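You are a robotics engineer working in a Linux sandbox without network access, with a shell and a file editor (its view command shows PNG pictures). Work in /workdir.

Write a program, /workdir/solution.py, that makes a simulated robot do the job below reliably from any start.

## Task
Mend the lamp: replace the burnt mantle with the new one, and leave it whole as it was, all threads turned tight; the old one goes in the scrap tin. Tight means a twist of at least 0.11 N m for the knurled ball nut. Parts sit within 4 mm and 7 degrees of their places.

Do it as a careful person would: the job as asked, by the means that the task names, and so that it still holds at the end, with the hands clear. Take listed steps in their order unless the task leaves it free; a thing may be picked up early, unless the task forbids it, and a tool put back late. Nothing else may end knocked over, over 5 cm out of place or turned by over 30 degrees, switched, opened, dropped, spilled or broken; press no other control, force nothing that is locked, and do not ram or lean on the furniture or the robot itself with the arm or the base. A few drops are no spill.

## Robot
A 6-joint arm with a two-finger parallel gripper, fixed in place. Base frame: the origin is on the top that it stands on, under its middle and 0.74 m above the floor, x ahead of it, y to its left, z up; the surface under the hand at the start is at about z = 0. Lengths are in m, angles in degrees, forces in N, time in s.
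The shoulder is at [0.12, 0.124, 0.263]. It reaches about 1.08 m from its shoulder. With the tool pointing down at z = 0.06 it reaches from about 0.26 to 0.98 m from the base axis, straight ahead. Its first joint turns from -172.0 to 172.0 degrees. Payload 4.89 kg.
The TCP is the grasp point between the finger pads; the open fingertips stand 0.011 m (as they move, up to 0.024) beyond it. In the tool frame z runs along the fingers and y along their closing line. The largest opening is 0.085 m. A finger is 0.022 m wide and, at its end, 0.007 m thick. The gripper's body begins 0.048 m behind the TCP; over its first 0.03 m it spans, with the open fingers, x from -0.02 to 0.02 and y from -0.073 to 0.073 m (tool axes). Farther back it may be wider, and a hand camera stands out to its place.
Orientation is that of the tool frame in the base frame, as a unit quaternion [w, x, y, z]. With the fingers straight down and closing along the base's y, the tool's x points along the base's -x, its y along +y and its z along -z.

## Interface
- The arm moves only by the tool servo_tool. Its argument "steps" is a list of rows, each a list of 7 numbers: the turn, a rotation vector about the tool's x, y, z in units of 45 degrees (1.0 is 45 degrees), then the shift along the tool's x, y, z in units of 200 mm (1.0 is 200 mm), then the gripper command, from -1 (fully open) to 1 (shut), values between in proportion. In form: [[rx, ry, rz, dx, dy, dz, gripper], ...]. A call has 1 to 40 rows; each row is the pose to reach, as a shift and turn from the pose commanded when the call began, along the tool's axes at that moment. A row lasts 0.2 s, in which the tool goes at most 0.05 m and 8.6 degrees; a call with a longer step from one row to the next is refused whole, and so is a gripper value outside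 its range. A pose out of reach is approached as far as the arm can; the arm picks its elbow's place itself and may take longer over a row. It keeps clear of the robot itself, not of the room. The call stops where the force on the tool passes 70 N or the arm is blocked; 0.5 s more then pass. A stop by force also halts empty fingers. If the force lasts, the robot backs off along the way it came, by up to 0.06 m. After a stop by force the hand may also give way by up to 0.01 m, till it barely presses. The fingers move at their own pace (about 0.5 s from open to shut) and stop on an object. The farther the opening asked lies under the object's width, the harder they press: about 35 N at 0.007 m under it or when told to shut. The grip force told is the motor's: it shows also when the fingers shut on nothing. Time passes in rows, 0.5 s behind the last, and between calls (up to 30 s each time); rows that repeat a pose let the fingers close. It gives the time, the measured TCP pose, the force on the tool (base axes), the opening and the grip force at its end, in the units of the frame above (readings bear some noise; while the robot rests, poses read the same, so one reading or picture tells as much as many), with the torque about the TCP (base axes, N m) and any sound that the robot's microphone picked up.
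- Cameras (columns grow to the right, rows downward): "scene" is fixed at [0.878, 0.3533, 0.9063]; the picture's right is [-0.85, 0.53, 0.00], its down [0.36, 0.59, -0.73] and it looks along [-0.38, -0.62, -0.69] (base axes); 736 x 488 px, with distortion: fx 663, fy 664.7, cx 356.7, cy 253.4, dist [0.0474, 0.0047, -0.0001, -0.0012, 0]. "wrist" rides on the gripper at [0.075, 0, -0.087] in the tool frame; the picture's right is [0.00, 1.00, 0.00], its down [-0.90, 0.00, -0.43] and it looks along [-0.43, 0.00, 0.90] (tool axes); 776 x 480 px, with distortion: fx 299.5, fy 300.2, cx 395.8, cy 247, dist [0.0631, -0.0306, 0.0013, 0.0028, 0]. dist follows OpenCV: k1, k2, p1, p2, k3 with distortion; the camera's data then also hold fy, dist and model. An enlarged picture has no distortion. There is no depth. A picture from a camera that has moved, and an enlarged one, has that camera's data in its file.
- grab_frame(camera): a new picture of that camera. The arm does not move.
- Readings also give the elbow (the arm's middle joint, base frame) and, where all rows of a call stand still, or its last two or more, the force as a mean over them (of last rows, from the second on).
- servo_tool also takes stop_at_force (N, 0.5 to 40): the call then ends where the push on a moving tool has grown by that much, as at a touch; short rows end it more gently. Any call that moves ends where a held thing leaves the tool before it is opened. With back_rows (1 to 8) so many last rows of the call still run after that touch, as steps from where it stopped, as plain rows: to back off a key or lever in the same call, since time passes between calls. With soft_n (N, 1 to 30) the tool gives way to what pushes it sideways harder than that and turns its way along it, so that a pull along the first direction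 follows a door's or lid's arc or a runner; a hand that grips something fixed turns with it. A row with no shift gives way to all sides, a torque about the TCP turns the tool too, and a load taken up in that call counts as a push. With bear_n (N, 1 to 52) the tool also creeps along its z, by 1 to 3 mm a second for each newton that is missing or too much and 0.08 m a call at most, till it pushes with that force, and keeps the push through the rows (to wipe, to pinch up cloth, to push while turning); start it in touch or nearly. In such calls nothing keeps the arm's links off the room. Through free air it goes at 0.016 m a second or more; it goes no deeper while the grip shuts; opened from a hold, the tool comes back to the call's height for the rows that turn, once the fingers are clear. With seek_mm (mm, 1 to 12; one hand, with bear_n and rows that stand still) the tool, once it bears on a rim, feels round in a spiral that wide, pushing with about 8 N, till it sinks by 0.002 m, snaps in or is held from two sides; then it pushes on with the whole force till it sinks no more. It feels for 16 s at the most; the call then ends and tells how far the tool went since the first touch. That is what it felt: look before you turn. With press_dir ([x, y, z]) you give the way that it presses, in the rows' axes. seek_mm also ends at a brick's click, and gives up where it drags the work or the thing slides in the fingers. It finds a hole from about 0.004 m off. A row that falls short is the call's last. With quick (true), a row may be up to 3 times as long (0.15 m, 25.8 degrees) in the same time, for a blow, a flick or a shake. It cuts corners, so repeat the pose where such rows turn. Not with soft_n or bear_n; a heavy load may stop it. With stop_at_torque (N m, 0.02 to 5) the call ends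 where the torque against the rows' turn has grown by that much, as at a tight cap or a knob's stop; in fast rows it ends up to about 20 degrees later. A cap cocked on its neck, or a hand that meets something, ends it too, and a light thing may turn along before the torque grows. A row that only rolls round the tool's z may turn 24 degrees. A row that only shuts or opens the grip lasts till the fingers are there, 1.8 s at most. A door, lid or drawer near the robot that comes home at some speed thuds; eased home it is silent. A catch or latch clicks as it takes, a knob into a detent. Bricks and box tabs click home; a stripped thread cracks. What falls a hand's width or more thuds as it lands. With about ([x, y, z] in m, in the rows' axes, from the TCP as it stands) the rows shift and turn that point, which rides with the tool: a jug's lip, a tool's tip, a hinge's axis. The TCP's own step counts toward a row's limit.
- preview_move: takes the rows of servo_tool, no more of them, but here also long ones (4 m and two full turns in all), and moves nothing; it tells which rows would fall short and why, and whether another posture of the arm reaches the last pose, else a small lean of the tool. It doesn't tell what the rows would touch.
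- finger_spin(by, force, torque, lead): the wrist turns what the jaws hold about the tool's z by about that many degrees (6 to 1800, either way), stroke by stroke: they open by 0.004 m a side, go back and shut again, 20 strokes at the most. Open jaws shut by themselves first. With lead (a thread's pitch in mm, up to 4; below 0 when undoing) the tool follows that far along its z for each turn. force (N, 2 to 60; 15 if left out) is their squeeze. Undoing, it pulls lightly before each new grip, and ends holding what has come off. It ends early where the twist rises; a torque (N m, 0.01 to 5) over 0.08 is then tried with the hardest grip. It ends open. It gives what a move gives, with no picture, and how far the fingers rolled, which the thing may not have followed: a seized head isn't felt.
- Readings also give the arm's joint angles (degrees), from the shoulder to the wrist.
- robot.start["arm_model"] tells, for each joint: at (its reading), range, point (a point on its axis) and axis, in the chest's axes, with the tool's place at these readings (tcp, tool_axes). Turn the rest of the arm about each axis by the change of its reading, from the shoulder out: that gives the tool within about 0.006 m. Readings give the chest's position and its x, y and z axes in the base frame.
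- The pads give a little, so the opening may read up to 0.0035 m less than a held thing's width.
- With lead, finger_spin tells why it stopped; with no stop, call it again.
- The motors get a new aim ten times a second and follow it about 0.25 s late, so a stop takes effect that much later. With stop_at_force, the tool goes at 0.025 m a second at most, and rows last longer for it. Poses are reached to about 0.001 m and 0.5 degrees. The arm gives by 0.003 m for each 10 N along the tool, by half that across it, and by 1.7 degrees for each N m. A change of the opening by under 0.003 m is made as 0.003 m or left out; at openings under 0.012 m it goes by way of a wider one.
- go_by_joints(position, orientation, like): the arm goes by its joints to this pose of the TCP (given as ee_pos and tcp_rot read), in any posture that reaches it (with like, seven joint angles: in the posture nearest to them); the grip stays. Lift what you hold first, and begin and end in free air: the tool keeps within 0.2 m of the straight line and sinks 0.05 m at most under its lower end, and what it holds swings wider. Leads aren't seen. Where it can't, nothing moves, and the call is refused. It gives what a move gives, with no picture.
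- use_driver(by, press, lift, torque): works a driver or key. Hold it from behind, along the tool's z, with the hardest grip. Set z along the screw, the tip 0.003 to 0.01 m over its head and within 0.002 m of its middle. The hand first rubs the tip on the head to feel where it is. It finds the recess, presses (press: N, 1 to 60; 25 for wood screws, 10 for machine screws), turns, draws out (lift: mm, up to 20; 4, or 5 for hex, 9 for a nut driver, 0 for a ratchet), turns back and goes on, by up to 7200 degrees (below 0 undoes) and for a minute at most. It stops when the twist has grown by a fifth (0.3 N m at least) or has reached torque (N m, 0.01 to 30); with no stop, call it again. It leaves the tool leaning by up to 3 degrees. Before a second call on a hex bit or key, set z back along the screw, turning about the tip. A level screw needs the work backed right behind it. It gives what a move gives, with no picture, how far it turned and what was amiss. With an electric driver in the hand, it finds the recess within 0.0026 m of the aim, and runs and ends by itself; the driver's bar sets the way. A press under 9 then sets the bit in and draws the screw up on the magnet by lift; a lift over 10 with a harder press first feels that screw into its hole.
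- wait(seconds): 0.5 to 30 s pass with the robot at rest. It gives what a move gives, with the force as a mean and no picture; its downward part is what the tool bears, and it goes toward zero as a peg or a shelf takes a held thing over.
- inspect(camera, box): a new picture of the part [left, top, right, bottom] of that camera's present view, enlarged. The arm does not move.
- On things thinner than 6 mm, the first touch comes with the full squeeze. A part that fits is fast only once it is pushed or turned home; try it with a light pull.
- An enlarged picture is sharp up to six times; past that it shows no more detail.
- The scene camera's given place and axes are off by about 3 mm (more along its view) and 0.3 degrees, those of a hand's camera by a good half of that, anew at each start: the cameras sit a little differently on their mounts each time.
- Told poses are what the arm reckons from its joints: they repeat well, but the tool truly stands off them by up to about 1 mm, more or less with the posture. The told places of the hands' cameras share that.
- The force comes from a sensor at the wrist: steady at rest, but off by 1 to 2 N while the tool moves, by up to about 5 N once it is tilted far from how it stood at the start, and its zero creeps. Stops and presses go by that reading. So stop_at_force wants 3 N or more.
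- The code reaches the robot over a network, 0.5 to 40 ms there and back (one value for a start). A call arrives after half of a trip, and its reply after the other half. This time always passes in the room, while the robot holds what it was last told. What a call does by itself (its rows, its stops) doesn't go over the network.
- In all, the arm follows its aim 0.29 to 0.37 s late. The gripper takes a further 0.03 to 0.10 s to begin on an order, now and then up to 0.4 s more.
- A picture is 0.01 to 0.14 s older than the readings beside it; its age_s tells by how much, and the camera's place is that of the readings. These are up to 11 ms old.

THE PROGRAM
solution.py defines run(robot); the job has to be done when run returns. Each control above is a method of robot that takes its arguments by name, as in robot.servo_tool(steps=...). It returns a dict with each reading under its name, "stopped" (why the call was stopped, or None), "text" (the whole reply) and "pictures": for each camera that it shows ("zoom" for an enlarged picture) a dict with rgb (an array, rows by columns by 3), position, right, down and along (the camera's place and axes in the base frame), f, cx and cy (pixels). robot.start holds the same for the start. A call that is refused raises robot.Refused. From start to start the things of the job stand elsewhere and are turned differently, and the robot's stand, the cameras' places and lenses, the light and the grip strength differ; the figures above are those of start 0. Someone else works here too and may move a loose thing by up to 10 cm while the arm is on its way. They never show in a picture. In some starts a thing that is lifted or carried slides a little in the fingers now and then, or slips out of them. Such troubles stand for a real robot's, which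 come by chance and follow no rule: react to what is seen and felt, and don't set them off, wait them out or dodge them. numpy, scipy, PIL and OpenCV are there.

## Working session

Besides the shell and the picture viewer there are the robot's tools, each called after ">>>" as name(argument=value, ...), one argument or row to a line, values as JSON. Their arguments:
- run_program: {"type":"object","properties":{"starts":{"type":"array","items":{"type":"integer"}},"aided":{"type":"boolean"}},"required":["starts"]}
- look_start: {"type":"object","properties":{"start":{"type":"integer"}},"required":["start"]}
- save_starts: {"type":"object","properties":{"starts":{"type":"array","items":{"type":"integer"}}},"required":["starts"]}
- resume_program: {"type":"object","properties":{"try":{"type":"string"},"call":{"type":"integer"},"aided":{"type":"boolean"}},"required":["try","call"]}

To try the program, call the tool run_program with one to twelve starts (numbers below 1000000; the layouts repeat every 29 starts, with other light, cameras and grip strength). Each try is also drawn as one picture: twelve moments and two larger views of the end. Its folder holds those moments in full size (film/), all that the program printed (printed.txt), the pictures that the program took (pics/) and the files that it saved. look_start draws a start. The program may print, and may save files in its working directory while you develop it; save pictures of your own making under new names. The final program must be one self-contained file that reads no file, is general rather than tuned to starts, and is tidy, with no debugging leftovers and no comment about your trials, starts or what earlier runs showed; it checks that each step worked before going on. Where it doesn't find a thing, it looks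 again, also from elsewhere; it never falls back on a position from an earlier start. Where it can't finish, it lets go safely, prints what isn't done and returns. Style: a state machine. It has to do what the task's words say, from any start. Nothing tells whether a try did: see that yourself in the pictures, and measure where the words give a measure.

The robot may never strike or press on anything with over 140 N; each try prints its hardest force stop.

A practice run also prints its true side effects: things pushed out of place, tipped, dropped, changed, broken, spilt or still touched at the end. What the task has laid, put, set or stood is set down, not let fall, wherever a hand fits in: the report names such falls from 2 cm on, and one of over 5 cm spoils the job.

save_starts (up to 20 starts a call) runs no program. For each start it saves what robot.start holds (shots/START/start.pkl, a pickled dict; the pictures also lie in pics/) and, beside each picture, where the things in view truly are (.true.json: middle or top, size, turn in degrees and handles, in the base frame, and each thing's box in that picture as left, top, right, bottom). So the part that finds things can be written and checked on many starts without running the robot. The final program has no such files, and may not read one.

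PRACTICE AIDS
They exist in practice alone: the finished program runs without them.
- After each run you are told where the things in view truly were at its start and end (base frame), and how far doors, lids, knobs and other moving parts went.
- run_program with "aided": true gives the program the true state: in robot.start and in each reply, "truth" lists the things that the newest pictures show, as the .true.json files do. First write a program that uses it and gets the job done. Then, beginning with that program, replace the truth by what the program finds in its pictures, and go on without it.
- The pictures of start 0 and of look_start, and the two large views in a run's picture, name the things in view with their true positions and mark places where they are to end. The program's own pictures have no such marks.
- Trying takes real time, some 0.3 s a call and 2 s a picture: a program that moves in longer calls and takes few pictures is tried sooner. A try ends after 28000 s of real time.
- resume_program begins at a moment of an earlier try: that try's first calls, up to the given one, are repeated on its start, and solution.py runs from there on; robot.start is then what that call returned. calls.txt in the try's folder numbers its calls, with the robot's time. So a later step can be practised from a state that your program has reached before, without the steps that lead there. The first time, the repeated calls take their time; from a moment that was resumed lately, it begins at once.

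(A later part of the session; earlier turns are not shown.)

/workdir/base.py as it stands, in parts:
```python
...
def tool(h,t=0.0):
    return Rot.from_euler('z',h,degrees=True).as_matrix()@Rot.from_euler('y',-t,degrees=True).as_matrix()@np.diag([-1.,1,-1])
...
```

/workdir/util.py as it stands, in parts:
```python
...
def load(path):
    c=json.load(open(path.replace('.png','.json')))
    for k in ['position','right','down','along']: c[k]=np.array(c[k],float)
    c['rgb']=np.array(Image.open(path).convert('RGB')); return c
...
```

```bash
mkdir -p /workdir/src; cd /workdir/src; cat > 1_head.py <<'E'
"""Mend the camp lamp: take it apart, exchange the burnt mantle, and put it together again.

The job is a state machine (see Job). Each state looks for its part with the hand camera,
moves it under force guard and checks the outcome; a state that fails is entered anew.
Lengths are in m, angles in degrees, forces in N, places in the base frame.
"""
from dataclasses import dataclass

import cv2
import numpy as np
from scipy import ndimage
from scipy.optimize import least_squares
from scipy.spatial import cKDTree
from scipy.spatial.transform import Rotation

UP = np.array([0.0, 0.0, 1.0])


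class Setback(Exception):
    """A step did not work out; its state may be tried again."""


def at_height(place, z):
    return np.array([place[0], place[1], z], float)


def bearing(degrees):
    return np.array([np.cos(np.radians(degrees)), np.sin(np.radians(degrees)), 0.0])


def angle_of(vector):
    return float(np.degrees(np.arctan2(vector[1], vector[0])))


def wrap(degrees):
    return (degrees + 180.0) % 360.0 - 180.0


def apart(a, b):
    """Level distance between places."""
    return np.linalg.norm(np.asarray(a)[..., :2] - np.asarray(b)[..., :2], axis=-1)


def turn(rotation_vector):
    return Rotation.from_rotvec(rotation_vector).as_matrix()


def tool_axes(heading, tilt=0.0):
    """Tool axes with the camera looking along heading and the fingers swung that way by tilt."""
    swing = Rotation.from_euler("yz", [-tilt, heading], degrees=True).as_matrix()
    return swing @ np.diag([-1.0, 1.0, -1.0])


def tip_reach(opening):
    """How far the fingertips stand beyond the TCP at this opening."""
    link = 0.057
    return 0.024 - link + np.sqrt(link ** 2 - (opening / 2 - 0.005) ** 2)


def profile(*rings_mm):
    """The rings (radius, height) of a turned body, given in mm."""
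    return np.array(rings_mm, float) / 1000.0


E
cat > 2_parts.py <<'E'
# ---------------------------------------------------------------- the things of the job

@dataclass(frozen=True, eq=False)
class Part:
    name: str
    outlines: tuple     # profiles whose outlines show from above; heights count from the foot
    radius: float
    height: float
    seat: float         # height of its foot on the lamp
    grip_z: float       # height of the TCP over its foot
    width: float        # what the jaws read on it
    opening: float      # opening with which the jaws pass it
    tilt: float = 0.0   # swing of the hand that keeps it off the lamp's rod
    grip_out: float = 0.0   # distance of the grip from its axis, along the closing line


MANTLE_BODY = profile((11.4, 0), (11.4, 14), (11.6, 24), (11.3, 34), (8, 42), (5, 45))
NUT_BODY = profile((6.5, 0), (11.5, 4), (11.5, 14), (8, 19.5), (4, 21.3))

NUT = Part("ball nut", (NUT_BODY,), 0.0115, 0.0213, 0.2305, 0.0265, 0.0228, 0.036)
COVER = Part("rain cover", (profile((40, 0), (40, 2)), profile((12, 16.5))),
             0.040, 0.0165, 0.214, 0.0325, 0.024, 0.040)
HOOD = Part("hood", (profile((72, 3), (72, 6)), profile((27, 33))),
            0.072, 0.033, 0.181, 0.0405, 0.0535, 0.070)
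GLOBE = Part("globe", (profile((51, 90)), profile((48, 90))),
             0.051, 0.090, 0.098, 0.089, 0.006, 0.020, tilt=-35.0, grip_out=0.0495)
BURNT = Part("burnt mantle", (MANTLE_BODY,), 0.0115, 0.045, 0.116, 0.034, 0.0224, 0.038, tilt=20.0)
NEW = Part("new mantle", (MANTLE_BODY,), 0.0115, 0.045, 0.116, 0.034, 0.0224, 0.038, tilt=20.0)

TRAY = (profile((57.5, 106)), profile((54, 106)))
FLANGE = (profile((9.5, 114), (9.5, 116)),)
ROD_TOP = 0.236
PEG_OUT = 0.0245
PEG_TOP = 0.130
TIN_SIZE = (0.104, 0.079, 0.022)
TIN_FLOOR = 0.004


E
cat > 3_vision.py <<'E'
# ---------------------------------------------------------------- seeing

CAMERA_PLACE = np.array([0.0752, 0.0, -0.0877])
CAMERA_AXES = turn([0.0, np.radians(-25.5), 0.0]) @ np.array([[0, -1, 0], [1, 0, 0], [0, 0, 1]])
RING = np.stack([bearing(a) for a in np.arange(0, 360, 5)])
WOOD = np.array([165.0, 135.0, 100.0])


class View:
    """A picture with its camera; for the hand camera also with the tool's pose and opening."""

    def __init__(self, picture, tcp=None, opening=None, mount=np.zeros(6)):
        self.rgb = cv2.GaussianBlur(picture["rgb"].astype(np.float32), (0, 0), 0.8)
        self.focal = np.array([picture["f"], picture.get("fy", picture["f"])])
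        self.middle = np.array([picture["cx"], picture["cy"]])
        self.dist = np.array(picture.get("dist", np.zeros(5)), float)
        self.place = np.array(picture["position"], float)
        self.axes = np.stack([picture["right"], picture["down"], picture["along"]], axis=1)
        self.hidden = np.zeros(self.rgb.shape[:2], np.uint8)
        if tcp is not None:
            self.tcp, self.tool = np.array(tcp, float), self.axes @ CAMERA_AXES.T
            self.remount(mount)
            self.hide_fingers(opening)

    def remount(self, mount):
        """Apply the camera's shift and turn on its mount, given in the tool's axes."""
        self.place = self.tcp + self.tool @ (CAMERA_PLACE + mount[:3])
        self.axes = self.tool @ turn(mount[3:]) @ CAMERA_AXES

    def hide_fingers(self, opening):
        inner, tip = opening / 2 - 0.001, tip_reach(opening)
        slices = [(0.013, inner, inner + 0.011, tip + 0.002),
                  (0.014, inner, inner + 0.020, tip - 0.030),
                  (0.017, inner, inner + 0.040, tip - 0.047),
                  (0.022, 0.0, 0.076, -0.070)]
        for side in (-1, 1):
            for pair in zip(slices, slices[1:]):
                corners = [(x, side * y, z) for half, near, far, z in pair
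                           for x in (-half, half) for y in (near, far)]
                pixels = self.project(self.tcp + np.array(corners) @ self.tool.T)
                cv2.fillConvexPoly(self.hidden, cv2.convexHull(pixels.astype(np.int32)), 1)

    def project(self, points):
        local = (np.asarray(points) - self.place) @ self.axes
        depth = np.maximum(local[..., 2], 1e-6)
        x, y = local[..., 0] / depth, local[..., 1] / depth
        k1, k2, p1, p2, _ = self.dist
        r2 = np.minimum(x * x + y * y, 2.8)
        scale = 1 + k1 * r2 + k2 * r2 * r2
        bent = [x * scale + 2 * p1 * x * y + p2 * (r2 + 2 * x * x),
                y * scale + 2 * p2 * x * y + p1 * (r2 + 2 * y * y)]
        return np.clip(np.stack(bent, axis=-1) * self.focal + self.middle, -5000, 5000)

    def cast(self, pixels, z):
        """Where the rays through these pixels meet the level z."""
        flat = (np.asarray(pixels, float).reshape(-1, 1, 2) - self.middle) / self.focal
        flat = cv2.undistortPoints(flat, np.eye(3), self.dist).reshape(-1, 2)
        rays = np.column_stack([flat, np.ones(len(flat))]) @ self.axes.T
        return self.place + rays * ((z - self.place[2]) / np.minimum(rays[:, 2:], -1e-3))

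    def sees(self, pixels):
        rows, columns = self.hidden.shape
        inside = ((pixels >= 2) & (pixels <= [columns - 3, rows - 3])).all(axis=-1)
        return inside & (self.pick(self.hidden, pixels) == 0)

    @staticmethod
    def pick(image, pixels):
        column = np.clip(np.rint(pixels[..., 0]).astype(int), 0, image.shape[1] - 1)
        row = np.clip(np.rint(pixels[..., 1]).astype(int), 0, image.shape[0] - 1)
        return image[row, column]

    def share(self, mask, points):
        """The share of the visible ones of these points (last axis but one) that fall on mask."""
        pixels = self.project(points)
        seen = self.sees(pixels)
        hits = (self.pick(mask, pixels) & seen).sum(axis=-1)
        return hits / np.maximum(seen.sum(axis=-1), 0.3 * seen.shape[-1])

    def pixels_per_m(self, point):
        return self.focal[0] / max((point - self.place) @ self.axes[:, 2], 0.02)


class Colours:
    """Masks of a view's pixels by colour, judged against the wood that shows in it."""

    def __init__(self, view):
        rgb = cv2.GaussianBlur(view.rgb, (0, 0), 0.8) + 4.0
        red, green, blue = np.moveaxis(rgb, -1, 0)
        woody = (red > 1.25 * blue) & (red < 2.3 * blue) & (red > 1.06 * green) & (green > 60)
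        wood = np.median(rgb[woody], axis=0) if woody.mean() > 0.03 else WOOD
        warmth = np.log(red / blue) / np.log(wood[0] / wood[2])
        greenness = np.log(green / red * wood[0] / wood[1])
        self.light = green / wood[1]
        self.teal = (green > 1.25 * red) & (blue > 1.25 * red)
        self.gold = (warmth > 1.9) & (greenness < 0.08)
        self.wood = (warmth > 0.55) & (greenness < 0.12) & (self.light > 0.4) & ~self.gold
        self.grey = ~(self.teal | self.gold | self.wood)
        self.dark = self.grey & (self.light < 0.55)
        self.pale = self.grey & ~self.dark


@dataclass
class Match:
    place: np.ndarray       # of the thing's foot
    axes: np.ndarray
    support: float          # share of its visible outline that lies on edges
    points: np.ndarray      # those outline points, in its own frame
    normals: np.ndarray
    edges: np.ndarray       # the pixels of their edges


def trace(view, rings, place, axes, count):
    """Points round the outline of a turned body, in its own frame, and the normals in the view."""
    points = np.concatenate([RING * radius + UP * z for radius, z in rings])
    pixels = view.project(place + points @ axes.T)
    loop = cv2.convexHull(pixels.astype(np.float32), returnPoints=False)[:, 0]
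    loop = np.append(loop, loop[0])
    sides = np.diff(pixels[loop], axis=0)
    lengths = np.linalg.norm(sides, axis=1) + 1e-9
    ends = np.cumsum(lengths)
    along = (np.arange(count) + 0.5) / count * ends[-1]
    k = np.searchsorted(ends, along)
    back = ((ends[k] - along) / lengths[k])[:, None]
    normals = sides[k][:, ::-1] * [1, -1] / lengths[k, None]
    return points[loop[k]] * back + points[loop[k + 1]] * (1 - back), normals


def trace_all(view, outlines, place, axes, count):
    traces = [trace(view, rings, place, axes, count) for rings in outlines]
    return np.concatenate([t[0] for t in traces]), np.concatenate([t[1] for t in traces])


def find_edges(view, pixels, normals, reach):
    """The offset along each normal of the best edge within reach pixels, and its strength."""
    offsets = np.arange(-reach - 1.5, reach + 1.6, 0.5)
    line = (pixels[:, None] + offsets[None, :, None] * normals[:, None]).astype(np.float32)
    along = normals[:, None, ::-1].astype(np.float32) * np.float32([1.5, -1.5])
    colour = sum(cv2.remap(view.rgb, line + k * along, None, cv2.INTER_LINEAR) for k in (-1, 0, 1))
    slope = np.linalg.norm(colour[:, 4:] - colour[:, :-4], axis=-1) / 6
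    offsets = offsets[2:-2]
    peak = np.zeros_like(slope)
    inner = slope[:, 1:-1]
    peak[:, 1:-1] = inner * ((inner >= slope[:, :-2]) & (inner >= slope[:, 2:]))
    best = np.argmax(np.sqrt(peak) * np.exp(-0.5 * (offsets / reach) ** 2), axis=1)
    best, rows = np.clip(best, 1, len(offsets) - 2), np.arange(len(best))
    before, here, after = (slope[rows, best + k] for k in (-1, 0, 1))
    fine = 0.25 * (after - before) / np.maximum(2 * here - before - after, 1e-3)
    return offsets[best] + np.clip(fine, -0.5, 0.5), peak[rows, best]


def fit(view, outlines, place, axes=np.eye(3), reach=0.003, shift=(0.01, 0.01, 0.0003), lean=0.01):
    """Lay a turned body's outlines on the view's edges, starting within reach of its place.

    shift (m, per axis) and lean (degrees) tell how far it is expected to be from that pose.
    """
    spread = np.array([*shift, np.radians(lean), np.radians(lean)])
    pose = np.zeros(5)
    scale = view.pixels_per_m(place + axes[:, 2] * outlines[0][-1][1])
    tight = max(1.5, 0.0005 * scale)

    def posed(pose):
        values = pose * spread
        return place + values[:3], axes @ turn([values[3], values[4], 0.0])

    def pixels_of(points, pose):
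        foot, frame = posed(pose)
        return view.project(foot + points @ frame.T)

    for span in np.geomspace(max(reach * scale, 2 * tight), 1.5 * tight, 6):
        points, normals = trace_all(view, outlines, *posed(pose), 120)
        pixels = pixels_of(points, pose)
        offsets, strength = find_edges(view, pixels, normals, span)
        visible = view.sees(pixels)
        found = visible & (strength > 1.5)
        edges = pixels + normals * offsets[:, None]
        slopes = np.stack([((pixels_of(points, pose + 1e-3 * step) - pixels) * normals).sum(1) / 1e-3
                           for step in np.eye(5)], axis=1)
        change = np.zeros(5)
        for _ in range(8):
            miss = offsets - slopes @ change
            weight = found / (1 + (miss / (0.25 * span)) ** 2) ** 2 / tight ** 2
            change = np.linalg.solve(slopes.T @ (slopes * weight[:, None]) + np.eye(5),
                                     slopes.T @ (weight * offsets) - pose)
        pose = pose + change
    good = found & (np.abs(offsets - slopes @ change) < 0.6 * tight)
    support = good.sum() / max(visible.sum(), 0.3 * len(visible))
    return Match(*posed(pose), support, points[good], normals[good], edges[good])


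def grid_round(centre, span, step):
    ticks = np.arange(-span, span + step / 2, step)
    x, y = np.meshgrid(ticks, ticks, indexing="ij")
    return np.asarray(centre) + np.stack([x, y, np.zeros_like(x)], axis=-1)


def peaks(places, scores, count, gap):
    """The places of the highest scores, at least gap apart."""
    places, scores, best = places.reshape(-1, 3), scores.ravel().copy(), []
    while len(best) < count and scores.max() > 0:
        best.append(places[np.argmax(scores)])
        scores[apart(places, best[-1]) < gap] = 0
    return best


def search_rings(view, outlines, centre, span):
    """The best match, within span of centre, of an upright thing with wide, sharp rings."""
    step, votes = 0.001, 0.0
    for radius, z in (rings[-1] for rings in outlines):
        size = int(round(radius / step)) + 3
        pixels = view.project(grid_round(centre + UP * z, span + size * step, step))
        level = cv2.remap(view.rgb, pixels.astype(np.float32), None, cv2.INTER_LINEAR)
        level = cv2.GaussianBlur(level, (0, 0), 0.8)
        dx, dy = np.gradient(level, axis=(0, 1))
        swirl = ((dx + 1j * dy) ** 2).sum(axis=-1)
        swirl = swirl / (np.abs(swirl) + 6.0) * view.sees(pixels)
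        x, y = np.mgrid[-size:size + 1, -size:size + 1]
        band = np.exp(-0.5 * ((np.hypot(x, y) - radius / step) / 0.8) ** 2)
        kernel = band / band.sum() * np.exp(2j * np.arctan2(y, x))
        vote = sum(cv2.filter2D(side(swirl).astype(np.float32), -1, side(kernel))
                   for side in (np.real, np.imag))
        votes = votes + vote[size:-size, size:-size]
    guesses = peaks(grid_round(centre, span, step), votes, 3, 0.004)
    matches = [fit(view, outlines, guess, reach=0.0012) for guess in guesses]
    return max(matches, key=lambda match: match.support, default=None)


def lamp_likeness(view, places):
    """How well the colours of a whole lamp show at these places, from 0 to 1."""
    colours, ring = Colours(view), RING[::6]
    places = places[..., None, :]
    hood = view.share(colours.teal, places + ring * 0.062 + UP * 0.190)
    cover = view.share(colours.grey, places + ring * 0.028 + UP * 0.219)
    nut = view.share(colours.gold, places + ring[::2] * 0.006 + UP * 0.243)
    tank = view.share(colours.teal, places + ring * 0.050 + UP * 0.030)
    beside = view.share(colours.teal, places + ring * 0.100 + UP * 0.215)
    return (2 * hood + cover + nut + tank - beside) / 5


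def calibrate(groups):
    """The camera's shift and turn on its mount, from groups of (view, match) of one standing thing."""
    spread = np.array([0.002] * 3 + [np.radians(0.25)] * 3)

    def misses(values):
        mount, parts = values[:6] * spread, [values[:6]]
        for group, offset in zip(groups, values[6:].reshape(-1, 3)):
            foot = at_height(group[0][1].place, 0.0) + offset * [0.003, 0.003, 0.0004]
            parts.append(offset)
            for view, match in group:
                view.remount(mount)
                pixels = view.project(foot + match.points)
                parts.append(((pixels - match.edges) * match.normals).sum(axis=1))
        return np.concatenate(parts)

    solution = least_squares(misses, np.zeros(6 + 3 * len(groups)), loss="soft_l1", f_scale=2.0)
    misses(solution.x)
    return solution.x[:6] * spread


E
cd /workdir; cat > tv.py <<'E'
import glob,re,json,pickle,time
exec(''.join(open(f).read() for f in sorted(glob.glob('/workdir/src/[1-4]_*.py'))))
from util import load
from PIL import Image
np.set_printoptions(precision=2,suppress=True,linewidth=160)
def view_of(path,opening=0.085,mount=np.zeros(6)):
    c=load(path)
    if 'scene' in path: return View(c)
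    A=np.stack([c['right'],c['down'],c['along']],1); R=A@CAMERA_AXES.T
    return View(c,c['position']-R@CAMERA_PLACE,opening,mount)
def truth(s):
    T={}
    for c in ['scene','wrist']:
        for t in json.load(open(f'/workdir/shots/{s%29}/pics/000_{c}.true.json'))['things']: T[t['name']]=np.array(t.get('centre',t.get('top')))*[1,1,0]
    return T
def draw(view,outs,m,im=None):
    im=np.clip(view.rgb,0,255).astype(np.uint8).copy() if im is None else im
    cs,_=cv2.findContours(view.hidden,cv2.RETR_LIST,cv2.CHAIN_APPROX_NONE); cv2.drawContours(im,cs,-1,(0,0,255),1)
    if m is not None:
        p,n=trace_all(view,outs,m.place,m.axes,120)
        for u in view.project(m.place+p@m.axes.T): cv2.circle(im,(int(round(u[0])),int(round(u[1]))),1,(255,0,0),-1)
        for u in m.edges: cv2.circle(im,(int(round(u[0])),int(round(u[1]))),1,(0,255,0),-1)
    return im
def sheet(ims,cols,w,path='/tmp/m.png'):
    ims=[cv2.resize(i,(w,int(i.shape[0]*w/i.shape[1])),interpolation=cv2.INTER_AREA) for i in ims]; H=max(i.shape[0] for i in ims)
    o=np.zeros((H*((len(ims)+cols-1)//cols),w*cols,3),np.uint8)
    for k,i in enumerate(ims): o[k//cols*H:k//cols*H+i.shape[0],k%cols*w:k%cols*w+w]=i
    Image.fromarray(o).save(path)
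def raised(part): return tuple(r+[0,part.seat] for r in part.outlines)
E
cat > t1.py <<'E'
from tv import *
print(CAMERA_AXES)
for s in range(29):
    d=pickle.load(open(f'shots/{s}/start.pkl','rb')); t=time.time()
    vs=[View(d['pictures']['scene']),View(d['pictures']['wrist'],d['ee_pos'],d['width'])]
    g=grid_round(np.zeros(3),1.0,0.01); sc=[lamp_likeness(v,g) for v in vs]; L=truth(s)['camp lamp base']
    tot=sum(sc); p=peaks(g,tot,2,0.1); k=np.unravel_index(np.argmax(tot),tot.shape)
    print(s,'err %.0f'%(1e3*apart(p[0],L)),[round(x[k],2) for x in sc],'2nd %.2f'%tot[apart(g,L)>0.1].max(),'each',[(round(1e3*apart(peaks(g,x,1,0.1)[0],L)),round(x.max(),2)) for x in sc],'%.1fs'%(time.time()-t))
E
python3 t1.py | sed 's/np.float64//g'
```

```text
[[ 0.   -0.9  -0.43]
 [ 1.    0.    0.  ]
 [ 0.   -0.43  0.9 ]]
0 err 2 [(0.77), (0.87)] 2nd 0.65 each [(8, (0.77)), (2, (0.87))] 0.6s
1 err 5 [(0.6), (0.87)] 2nd 0.54 each [(19, (0.78)), (5, (0.87))] 0.6s
2 err 3 [(0.77), (0.79)] 2nd 0.60 each [(8, (0.87)), (3, (0.79))] 0.5s
3 err 7 [(0.67), (0.87)] 2nd 0.73 each [(8, (0.8)), (7, (0.87))] 0.5s
4 err 7 [(0.73), (0.75)] 2nd 0.62 each [(13, (0.8)), (7, (0.75))] 0.5s
5 err 4 [(0.83), (0.47)] 2nd 0.70 each [(4, (0.83)), (44, (0.56))] 0.5s
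6 err 7 [(0.72), (0.67)] 2nd 0.65 each [(7, (0.72)), (7, (0.67))] 0.5s
7 err 13 [(0.88), (0.46)] 2nd 0.51 each [(13, (0.88)), (12, (0.64))] 0.5s
8 err 9 [(0.8), (0.47)] 2nd 0.65 each [(9, (0.8)), (13, (0.73))] 0.5s
9 err 7 [(0.65), (0.68)] 2nd 0.63 each [(14, (0.72)), (8, (0.75))] 0.5s
10 err 5 [(0.73), (0.38)] 2nd 0.65 each [(10, (0.77)), (31, (0.42))] 0.5s
11 err 2 [(0.8), (0.83)] 2nd 0.55 each [(2, (0.8)), (2, (0.83))] 0.6s
12 err 6 [(0.7), (0.9)] 2nd 0.63 each [(9, (0.78)), (6, (0.9))] 0.5s
13 err 4 [(0.77), (0.78)] 2nd 0.68 each [(15, (0.77)), (4, (0.78))] 0.5s
14 err 9 [(0.77), (0.74)] 2nd 0.66 each [(18, (0.82)), (9, (0.74))] 0.5s
15 err 9 [(0.73), (0.87)] 2nd 0.63 each [(11, (0.83)), (4, (0.92))] 0.6s
16 err 7 [(0.75), (0.6)] 2nd 0.67 each [(21, (0.85)), (9, (0.77))] 0.5s
17 err 4 [(0.75), (0.76)] 2nd 0.52 each [(9, (0.78)), (7, (0.8))] 0.5s
18 err 4 [(0.87), (0.42)] 2nd 0.78 each [(12, (0.88)), (13, (0.46))] 0.5s
19 err 8 [(0.75), (0.55)] 2nd 0.54 each [(3, (0.78)), (8, (0.62))] 0.5s
20 err 1 [(0.68), (0.93)] 2nd 0.59 each [(11, (0.73)), (1, (0.93))] 0.6s
21 err 4 [(0.8), (0.78)] 2nd 0.66 each [(14, (0.82)), (4, (0.78))] 0.5s
22 err 4 [(0.72), (0.78)] 2nd 0.66 each [(13, (0.8)), (9, (0.83))] 0.6s
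23 err 6 [(0.58), (0.83)] 2nd 0.57 each [(15, (0.77)), (6, (0.93))] 0.6s
24 err 5 [(0.8), (0.84)] 2nd 0.60 each [(8, (0.85)), (5, (0.84))] 0.6s
25 err 5 [(0.85), (0.92)] 2nd 0.61 each [(5, (0.85)), (5, (0.92))] 0.6s
26 err 14 [(0.73), (0.58)] 2nd 0.55 each [(9, (0.87)), (14, (0.58))] 0.6s
27 err 5 [(0.83), (0.88)] 2nd 0.59 each [(5, (0.83)), (5, (0.88))] 0.6s
28 err 11 [(0.8), (0.31)] 2nd 0.64 each [(11, (0.8)), (120, (0.4))] 0.6s
```

```bash
cd /workdir && ls && ls src runs && cat src/1_head.py src/2_parts.py
```

```text
base.py
e1.py
e2.py
lay.py
mont.py
pics
runs
shots
solution.py
src
start0
t1.py
tv.py
util.py
runs:
003_start0
004_start0
005_start0
006_start0
007_start0
008_start0
009_start1
009_start12
009_start14
009_start21
009_start25
009_start4
009_start5
009_start6

src:
1_head.py
2_parts.py
3_vision.py
"""Mend the camp lamp: take it apart, exchange the burnt mantle, and put it together again.

The job is a state machine (see Job). Each state looks for its part with the hand camera,
moves it under force guard and checks the outcome; a state that fails is entered anew.
Lengths are in m, angles in degrees, forces in N, places in the base frame.
"""
from dataclasses import dataclass

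import cv2
import numpy as np
from scipy import ndimage
from scipy.optimize import least_squares
from scipy.spatial import cKDTree
from scipy.spatial.transform import Rotation

UP = np.array([0.0, 0.0, 1.0])


class Setback(Exception):
    """A step did not work out; its state may be tried again."""


def at_height(place, z):
    return np.array([place[0], place[1], z], float)


def bearing(degrees):
    return np.array([np.cos(np.radians(degrees)), np.sin(np.radians(degrees)), 0.0])


def angle_of(vector):
    return float(np.degrees(np.arctan2(vector[1], vector[0])))


def wrap(degrees):
    return (degrees + 180.0) % 360.0 - 180.0


def apart(a, b):
    """Level distance between places."""
    return np.linalg.norm(np.asarray(a)[..., :2] - np.asarray(b)[..., :2], axis=-1)


def turn(rotation_vector):
    return Rotation.from_rotvec(rotation_vector).as_matrix()


def tool_axes(heading, tilt=0.0):
    """Tool axes with the camera looking along heading and the fingers swung that way by tilt."""
    swing = Rotation.from_euler("yz", [-tilt, heading], degrees=True).as_matrix()
    return swing @ np.diag([-1.0, 1.0, -1.0])


def tip_reach(opening):
    """How far the fingertips stand beyond the TCP at this opening."""
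    link = 0.057
    return 0.024 - link + np.sqrt(link ** 2 - (opening / 2 - 0.005) ** 2)


def profile(*rings_mm):
    """The rings (radius, height) of a turned body, given in mm."""
    return np.array(rings_mm, float) / 1000.0


# ---------------------------------------------------------------- the things of the job

@dataclass(frozen=True, eq=False)
class Part:
    name: str
    outlines: tuple     # profiles whose outlines show from above; heights count from the foot
    radius: float
    height: float
    seat: float         # height of its foot on the lamp
    grip_z: float       # height of the TCP over its foot
    width: float        # what the jaws read on it
    opening: float      # opening with which the jaws pass it
    tilt: float = 0.0   # swing of the hand that keeps it off the lamp's rod
    grip_out: float = 0.0   # distance of the grip from its axis, along the closing line


MANTLE_BODY = profile((11.4, 0), (11.4, 14), (11.6, 24), (11.3, 34), (8, 42), (5, 45))
NUT_BODY = profile((6.5, 0), (11.5, 4), (11.5, 14), (8, 19.5), (4, 21.3))

NUT = Part("ball nut", (NUT_BODY,), 0.0115, 0.0213, 0.2305, 0.0265, 0.0228, 0.036)
COVER = Part("rain cover", (profile((40, 0), (40, 2)), profile((12, 16.5))),
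             0.040, 0.0165, 0.214, 0.0325, 0.024, 0.040)
HOOD = Part("hood", (profile((72, 3), (72, 6)), profile((27, 33))),
            0.072, 0.033, 0.181, 0.0405, 0.0535, 0.070)
GLOBE = Part("globe", (profile((51, 90)), profile((48, 90))),
             0.051, 0.090, 0.098, 0.089, 0.006, 0.020, tilt=-35.0, grip_out=0.0495)
BURNT = Part("burnt mantle", (MANTLE_BODY,), 0.0115, 0.045, 0.116, 0.034, 0.0224, 0.038, tilt=20.0)
NEW = Part("new mantle", (MANTLE_BODY,), 0.0115, 0.045, 0.116, 0.034, 0.0224, 0.038, tilt=20.0)

TRAY = (profile((57.5, 106)), profile((54, 106)))
FLANGE = (profile((9.5, 114), (9.5, 116)),)
ROD_TOP = 0.236
PEG_OUT = 0.0245
PEG_TOP = 0.130
TIN_SIZE = (0.104, 0.079, 0.022)
TIN_FLOOR = 0.004
```

```bash
cd /workdir && cat src/3_vision.py && cat tv.py t1.py
```

```text
# ---------------------------------------------------------------- seeing

CAMERA_PLACE = np.array([0.0752, 0.0, -0.0877])
CAMERA_AXES = turn([0.0, np.radians(-25.5), 0.0]) @ np.array([[0, -1, 0], [1, 0, 0], [0, 0, 1]])
RING = np.stack([bearing(a) for a in np.arange(0, 360, 5)])
WOOD = np.array([165.0, 135.0, 100.0])


class View:
    """A picture with its camera; for the hand camera also with the tool's pose and opening."""

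    def __init__(self, picture, tcp=None, opening=None, mount=np.zeros(6)):
        self.rgb = cv2.GaussianBlur(picture["rgb"].astype(np.float32), (0, 0), 0.8)
        self.focal = np.array([picture["f"], picture.get("fy", picture["f"])])
        self.middle = np.array([picture["cx"], picture["cy"]])
        self.dist = np.array(picture.get("dist", np.zeros(5)), float)
        self.place = np.array(picture["position"], float)
        self.axes = np.stack([picture["right"], picture["down"], picture["along"]], axis=1)
        self.hidden = np.zeros(self.rgb.shape[:2], np.uint8)
        if tcp is not None:
            self.tcp, self.tool = np.array(tcp, float), self.axes @ CAMERA_AXES.T
            self.remount(mount)
            self.hide_fingers(opening)

    def remount(self, mount):
        """Apply the camera's shift and turn on its mount, given in the tool's axes."""
        self.place = self.tcp + self.tool @ (CAMERA_PLACE + mount[:3])
        self.axes = self.tool @ turn(mount[3:]) @ CAMERA_AXES

    def hide_fingers(self, opening):
        inner, tip = opening / 2 - 0.001, tip_reach(opening)
        slices = [(0.013, inner, inner + 0.011, tip + 0.002),
                  (0.014, inner, inner + 0.020, tip - 0.030),
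                  (0.017, inner, inner + 0.040, tip - 0.047),
                  (0.022, 0.0, 0.076, -0.070)]
        for side in (-1, 1):
            for pair in zip(slices, slices[1:]):
                corners = [(x, side * y, z) for half, near, far, z in pair
                           for x in (-half, half) for y in (near, far)]
                pixels = self.project(self.tcp + np.array(corners) @ self.tool.T)
                cv2.fillConvexPoly(self.hidden, cv2.convexHull(pixels.astype(np.int32)), 1)

    def project(self, points):
        local = (np.asarray(points) - self.place) @ self.axes
        depth = np.maximum(local[..., 2], 1e-6)
        x, y = local[..., 0] / depth, local[..., 1] / depth
        k1, k2, p1, p2, _ = self.dist
        r2 = np.minimum(x * x + y * y, 2.8)
        scale = 1 + k1 * r2 + k2 * r2 * r2
        bent = [x * scale + 2 * p1 * x * y + p2 * (r2 + 2 * x * x),
                y * scale + 2 * p2 * x * y + p1 * (r2 + 2 * y * y)]
        return np.clip(np.stack(bent, axis=-1) * self.focal + self.middle, -5000, 5000)

    def cast(self, pixels, z):
        """Where the rays through these pixels meet the level z."""
        flat = (np.asarray(pixels, float).reshape(-1, 1, 2) - self.middle) / self.focal
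        flat = cv2.undistortPoints(flat, np.eye(3), self.dist).reshape(-1, 2)
        rays = np.column_stack([flat, np.ones(len(flat))]) @ self.axes.T
        return self.place + rays * ((z - self.place[2]) / np.minimum(rays[:, 2:], -1e-3))

    def sees(self, pixels):
        rows, columns = self.hidden.shape
        inside = ((pixels >= 2) & (pixels <= [columns - 3, rows - 3])).all(axis=-1)
        return inside & (self.pick(self.hidden, pixels) == 0)

    @staticmethod
    def pick(image, pixels):
        column = np.clip(np.rint(pixels[..., 0]).astype(int), 0, image.shape[1] - 1)
        row = np.clip(np.rint(pixels[..., 1]).astype(int), 0, image.shape[0] - 1)
        return image[row, column]

    def share(self, mask, points):
        """The share of the visible ones of these points (last axis but one) that fall on mask."""
        pixels = self.project(points)
        seen = self.sees(pixels)
        hits = (self.pick(mask, pixels) & seen).sum(axis=-1)
        return hits / np.maximum(seen.sum(axis=-1), 0.3 * seen.shape[-1])

    def pixels_per_m(self, point):
        return self.focal[0] / max((point - self.place) @ self.axes[:, 2], 0.02)


class Colours:
    """Masks of a view's pixels by colour, judged against the wood that shows in it."""

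    def __init__(self, view):
        rgb = cv2.GaussianBlur(view.rgb, (0, 0), 0.8) + 4.0
        red, green, blue = np.moveaxis(rgb, -1, 0)
        woody = (red > 1.25 * blue) & (red < 2.3 * blue) & (red > 1.06 * green) & (green > 60)
        wood = np.median(rgb[woody], axis=0) if woody.mean() > 0.03 else WOOD
        warmth = np.log(red / blue) / np.log(wood[0] / wood[2])
        greenness = np.log(green / red * wood[0] / wood[1])
        self.light = green / wood[1]
        self.teal = (green > 1.25 * red) & (blue > 1.25 * red)
        self.gold = (warmth > 1.9) & (greenness < 0.08)
        self.wood = (warmth > 0.55) & (greenness < 0.12) & (self.light > 0.4) & ~self.gold
        self.grey = ~(self.teal | self.gold | self.wood)
        self.dark = self.grey & (self.light < 0.55)
        self.pale = self.grey & ~self.dark


@dataclass
class Match:
    place: np.ndarray       # of the thing's foot
    axes: np.ndarray
    support: float          # share of its visible outline that lies on edges
    points: np.ndarray      # those outline points, in its own frame
    normals: np.ndarray
    edges: np.ndarray       # the pixels of their edges


def trace(view, rings, place, axes, count):
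    """Points round the outline of a turned body, in its own frame, and the normals in the view."""
    points = np.concatenate([RING * radius + UP * z for radius, z in rings])
    pixels = view.project(place + points @ axes.T)
    loop = cv2.convexHull(pixels.astype(np.float32), returnPoints=False)[:, 0]
    loop = np.append(loop, loop[0])
    sides = np.diff(pixels[loop], axis=0)
    lengths = np.linalg.norm(sides, axis=1) + 1e-9
    ends = np.cumsum(lengths)
    along = (np.arange(count) + 0.5) / count * ends[-1]
    k = np.searchsorted(ends, along)
    back = ((ends[k] - along) / lengths[k])[:, None]
    normals = sides[k][:, ::-1] * [1, -1] / lengths[k, None]
    return points[loop[k]] * back + points[loop[k + 1]] * (1 - back), normals


def trace_all(view, outlines, place, axes, count):
    traces = [trace(view, rings, place, axes, count) for rings in outlines]
    return np.concatenate([t[0] for t in traces]), np.concatenate([t[1] for t in traces])


def find_edges(view, pixels, normals, reach):
    """The offset along each normal of the best edge within reach pixels, and its strength."""
    offsets = np.arange(-reach - 1.5, reach + 1.6, 0.5)
    line = (pixels[:, None] + offsets[None, :, None] * normals[:, None]).astype(np.float32)
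    along = normals[:, None, ::-1].astype(np.float32) * np.float32([1.5, -1.5])
    colour = sum(cv2.remap(view.rgb, line + k * along, None, cv2.INTER_LINEAR) for k in (-1, 0, 1))
    slope = np.linalg.norm(colour[:, 4:] - colour[:, :-4], axis=-1) / 6
    offsets = offsets[2:-2]
    peak = np.zeros_like(slope)
    inner = slope[:, 1:-1]
    peak[:, 1:-1] = inner * ((inner >= slope[:, :-2]) & (inner >= slope[:, 2:]))
    best = np.argmax(np.sqrt(peak) * np.exp(-0.5 * (offsets / reach) ** 2), axis=1)
    best, rows = np.clip(best, 1, len(offsets) - 2), np.arange(len(best))
    before, here, after = (slope[rows, best + k] for k in (-1, 0, 1))
    fine = 0.25 * (after - before) / np.maximum(2 * here - before - after, 1e-3)
    return offsets[best] + np.clip(fine, -0.5, 0.5), peak[rows, best]


def fit(view, outlines, place, axes=np.eye(3), reach=0.003, shift=(0.01, 0.01, 0.0003), lean=0.01):
    """Lay a turned body's outlines on the view's edges, starting within reach of its place.

    shift (m, per axis) and lean (degrees) tell how far it is expected to be from that pose.
    """
    spread = np.array([*shift, np.radians(lean), np.radians(lean)])
    pose = np.zeros(5)
    scale = view.pixels_per_m(place + axes[:, 2] * outlines[0][-1][1])
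    tight = max(1.5, 0.0005 * scale)

    def posed(pose):
        values = pose * spread
        return place + values[:3], axes @ turn([values[3], values[4], 0.0])

    def pixels_of(points, pose):
        foot, frame = posed(pose)
        return view.project(foot + points @ frame.T)

    for span in np.geomspace(max(reach * scale, 2 * tight), 1.5 * tight, 6):
        points, normals = trace_all(view, outlines, *posed(pose), 120)
        pixels = pixels_of(points, pose)
        offsets, strength = find_edges(view, pixels, normals, span)
        visible = view.sees(pixels)
        found = visible & (strength > 1.5)
        edges = pixels + normals * offsets[:, None]
        slopes = np.stack([((pixels_of(points, pose + 1e-3 * step) - pixels) * normals).sum(1) / 1e-3
                           for step in np.eye(5)], axis=1)
        change = np.zeros(5)
        for _ in range(8):
            miss = offsets - slopes @ change
            weight = found / (1 + (miss / (0.25 * span)) ** 2) ** 2 / tight ** 2
            change = np.linalg.solve(slopes.T @ (slopes * weight[:, None]) + np.eye(5),
                                     slopes.T @ (weight * offsets) - pose)
        pose = pose + change
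    good = found & (np.abs(offsets - slopes @ change) < 0.6 * tight)
    support = good.sum() / max(visible.sum(), 0.3 * len(visible))
    return Match(*posed(pose), support, points[good], normals[good], edges[good])


def grid_round(centre, span, step):
    ticks = np.arange(-span, span + step / 2, step)
    x, y = np.meshgrid(ticks, ticks, indexing="ij")
    return np.asarray(centre) + np.stack([x, y, np.zeros_like(x)], axis=-1)


def peaks(places, scores, count, gap):
    """The places of the highest scores, at least gap apart."""
    places, scores, best = places.reshape(-1, 3), scores.ravel().copy(), []
    while len(best) < count and scores.max() > 0:
        best.append(places[np.argmax(scores)])
        scores[apart(places, best[-1]) < gap] = 0
    return best


def search_rings(view, outlines, centre, span):
    """The best match, within span of centre, of an upright thing with wide, sharp rings."""
    step, votes = 0.001, 0.0
    for radius, z in (rings[-1] for rings in outlines):
        size = int(round(radius / step)) + 3
        pixels = view.project(grid_round(centre + UP * z, span + size * step, step))
        level = cv2.remap(view.rgb, pixels.astype(np.float32), None, cv2.INTER_LINEAR)
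        level = cv2.GaussianBlur(level, (0, 0), 0.8)
        dx, dy = np.gradient(level, axis=(0, 1))
        swirl = ((dx + 1j * dy) ** 2).sum(axis=-1)
        swirl = swirl / (np.abs(swirl) + 6.0) * view.sees(pixels)
        x, y = np.mgrid[-size:size + 1, -size:size + 1]
        band = np.exp(-0.5 * ((np.hypot(x, y) - radius / step) / 0.8) ** 2)
        kernel = band / band.sum() * np.exp(2j * np.arctan2(y, x))
        vote = sum(cv2.filter2D(side(swirl).astype(np.float32), -1, side(kernel))
                   for side in (np.real, np.imag))
        votes = votes + vote[size:-size, size:-size]
    guesses = peaks(grid_round(centre, span, step), votes, 3, 0.004)
    matches = [fit(view, outlines, guess, reach=0.0012) for guess in guesses]
    return max(matches, key=lambda match: match.support, default=None)


def lamp_likeness(view, places):
    """How well the colours of a whole lamp show at these places, from 0 to 1."""
    colours, ring = Colours(view), RING[::6]
    places = places[..., None, :]
    hood = view.share(colours.teal, places + ring * 0.062 + UP * 0.190)
    cover = view.share(colours.grey, places + ring * 0.028 + UP * 0.219)
    nut = view.share(colours.gold, places + ring[::2] * 0.006 + UP * 0.243)
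    tank = view.share(colours.teal, places + ring * 0.050 + UP * 0.030)
    beside = view.share(colours.teal, places + ring * 0.100 + UP * 0.215)
    return (2 * hood + cover + nut + tank - beside) / 5


def calibrate(groups):
    """The camera's shift and turn on its mount, from groups of (view, match) of one standing thing."""
    spread = np.array([0.002] * 3 + [np.radians(0.25)] * 3)

    def misses(values):
        mount, parts = values[:6] * spread, [values[:6]]
        for group, offset in zip(groups, values[6:].reshape(-1, 3)):
            foot = at_height(group[0][1].place, 0.0) + offset * [0.003, 0.003, 0.0004]
            parts.append(offset)
            for view, match in group:
                view.remount(mount)
                pixels = view.project(foot + match.points)
                parts.append(((pixels - match.edges) * match.normals).sum(axis=1))
        return np.concatenate(parts)

    solution = least_squares(misses, np.zeros(6 + 3 * len(groups)), loss="soft_l1", f_scale=2.0)
    misses(solution.x)
    return solution.x[:6] * spread


import glob,re,json,pickle,time
exec(''.join(open(f).read() for f in sorted(glob.glob('/workdir/src/[1-4]_*.py'))))
from util import load
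from PIL import Image
np.set_printoptions(precision=2,suppress=True,linewidth=160)
def view_of(path,opening=0.085,mount=np.zeros(6)):
    c=load(path)
    if 'scene' in path: return View(c)
    A=np.stack([c['right'],c['down'],c['along']],1); R=A@CAMERA_AXES.T
    return View(c,c['position']-R@CAMERA_PLACE,opening,mount)
def truth(s):
    T={}
    for c in ['scene','wrist']:
        for t in json.load(open(f'/workdir/shots/{s%29}/pics/000_{c}.true.json'))['things']: T[t['name']]=np.array(t.get('centre',t.get('top')))*[1,1,0]
    return T
def draw(view,outs,m,im=None):
    im=np.clip(view.rgb,0,255).astype(np.uint8).copy() if im is None else im
    cs,_=cv2.findContours(view.hidden,cv2.RETR_LIST,cv2.CHAIN_APPROX_NONE); cv2.drawContours(im,cs,-1,(0,0,255),1)
    if m is not None:
        p,n=trace_all(view,outs,m.place,m.axes,120)
        for u in view.project(m.place+p@m.axes.T): cv2.circle(im,(int(round(u[0])),int(round(u[1]))),1,(255,0,0),-1)
        for u in m.edges: cv2.circle(im,(int(round(u[0])),int(round(u[1]))),1,(0,255,0),-1)
    return im
def sheet(ims,cols,w,path='/tmp/m.png'):
    ims=[cv2.resize(i,(w,int(i.shape[0]*w/i.shape[1])),interpolation=cv2.INTER_AREA) for i in ims]; H=max(i.shape[0] for i in ims)
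    o=np.zeros((H*((len(ims)+cols-1)//cols),w*cols,3),np.uint8)
    for k,i in enumerate(ims): o[k//cols*H:k//cols*H+i.shape[0],k%cols*w:k%cols*w+w]=i
    Image.fromarray(o).save(path)
def raised(part): return tuple(r+[0,part.seat] for r in part.outlines)
from tv import *
print(CAMERA_AXES)
for s in range(29):
    d=pickle.load(open(f'shots/{s}/start.pkl','rb')); t=time.time()
    vs=[View(d['pictures']['scene']),View(d['pictures']['wrist'],d['ee_pos'],d['width'])]
    g=grid_round(np.zeros(3),1.0,0.01); sc=[lamp_likeness(v,g) for v in vs]; L=truth(s)['camp lamp base']
    tot=sum(sc); p=peaks(g,tot,2,0.1); k=np.unravel_index(np.argmax(tot),tot.shape)
    print(s,'err %.0f'%(1e3*apart(p[0],L)),[round(x[k],2) for x in sc],'2nd %.2f'%tot[apart(g,L)>0.1].max(),'each',[(round(1e3*apart(peaks(g,x,1,0.1)[0],L)),round(x.max(),2)) for x in sc],'%.1fs'%(time.time()-t))
```

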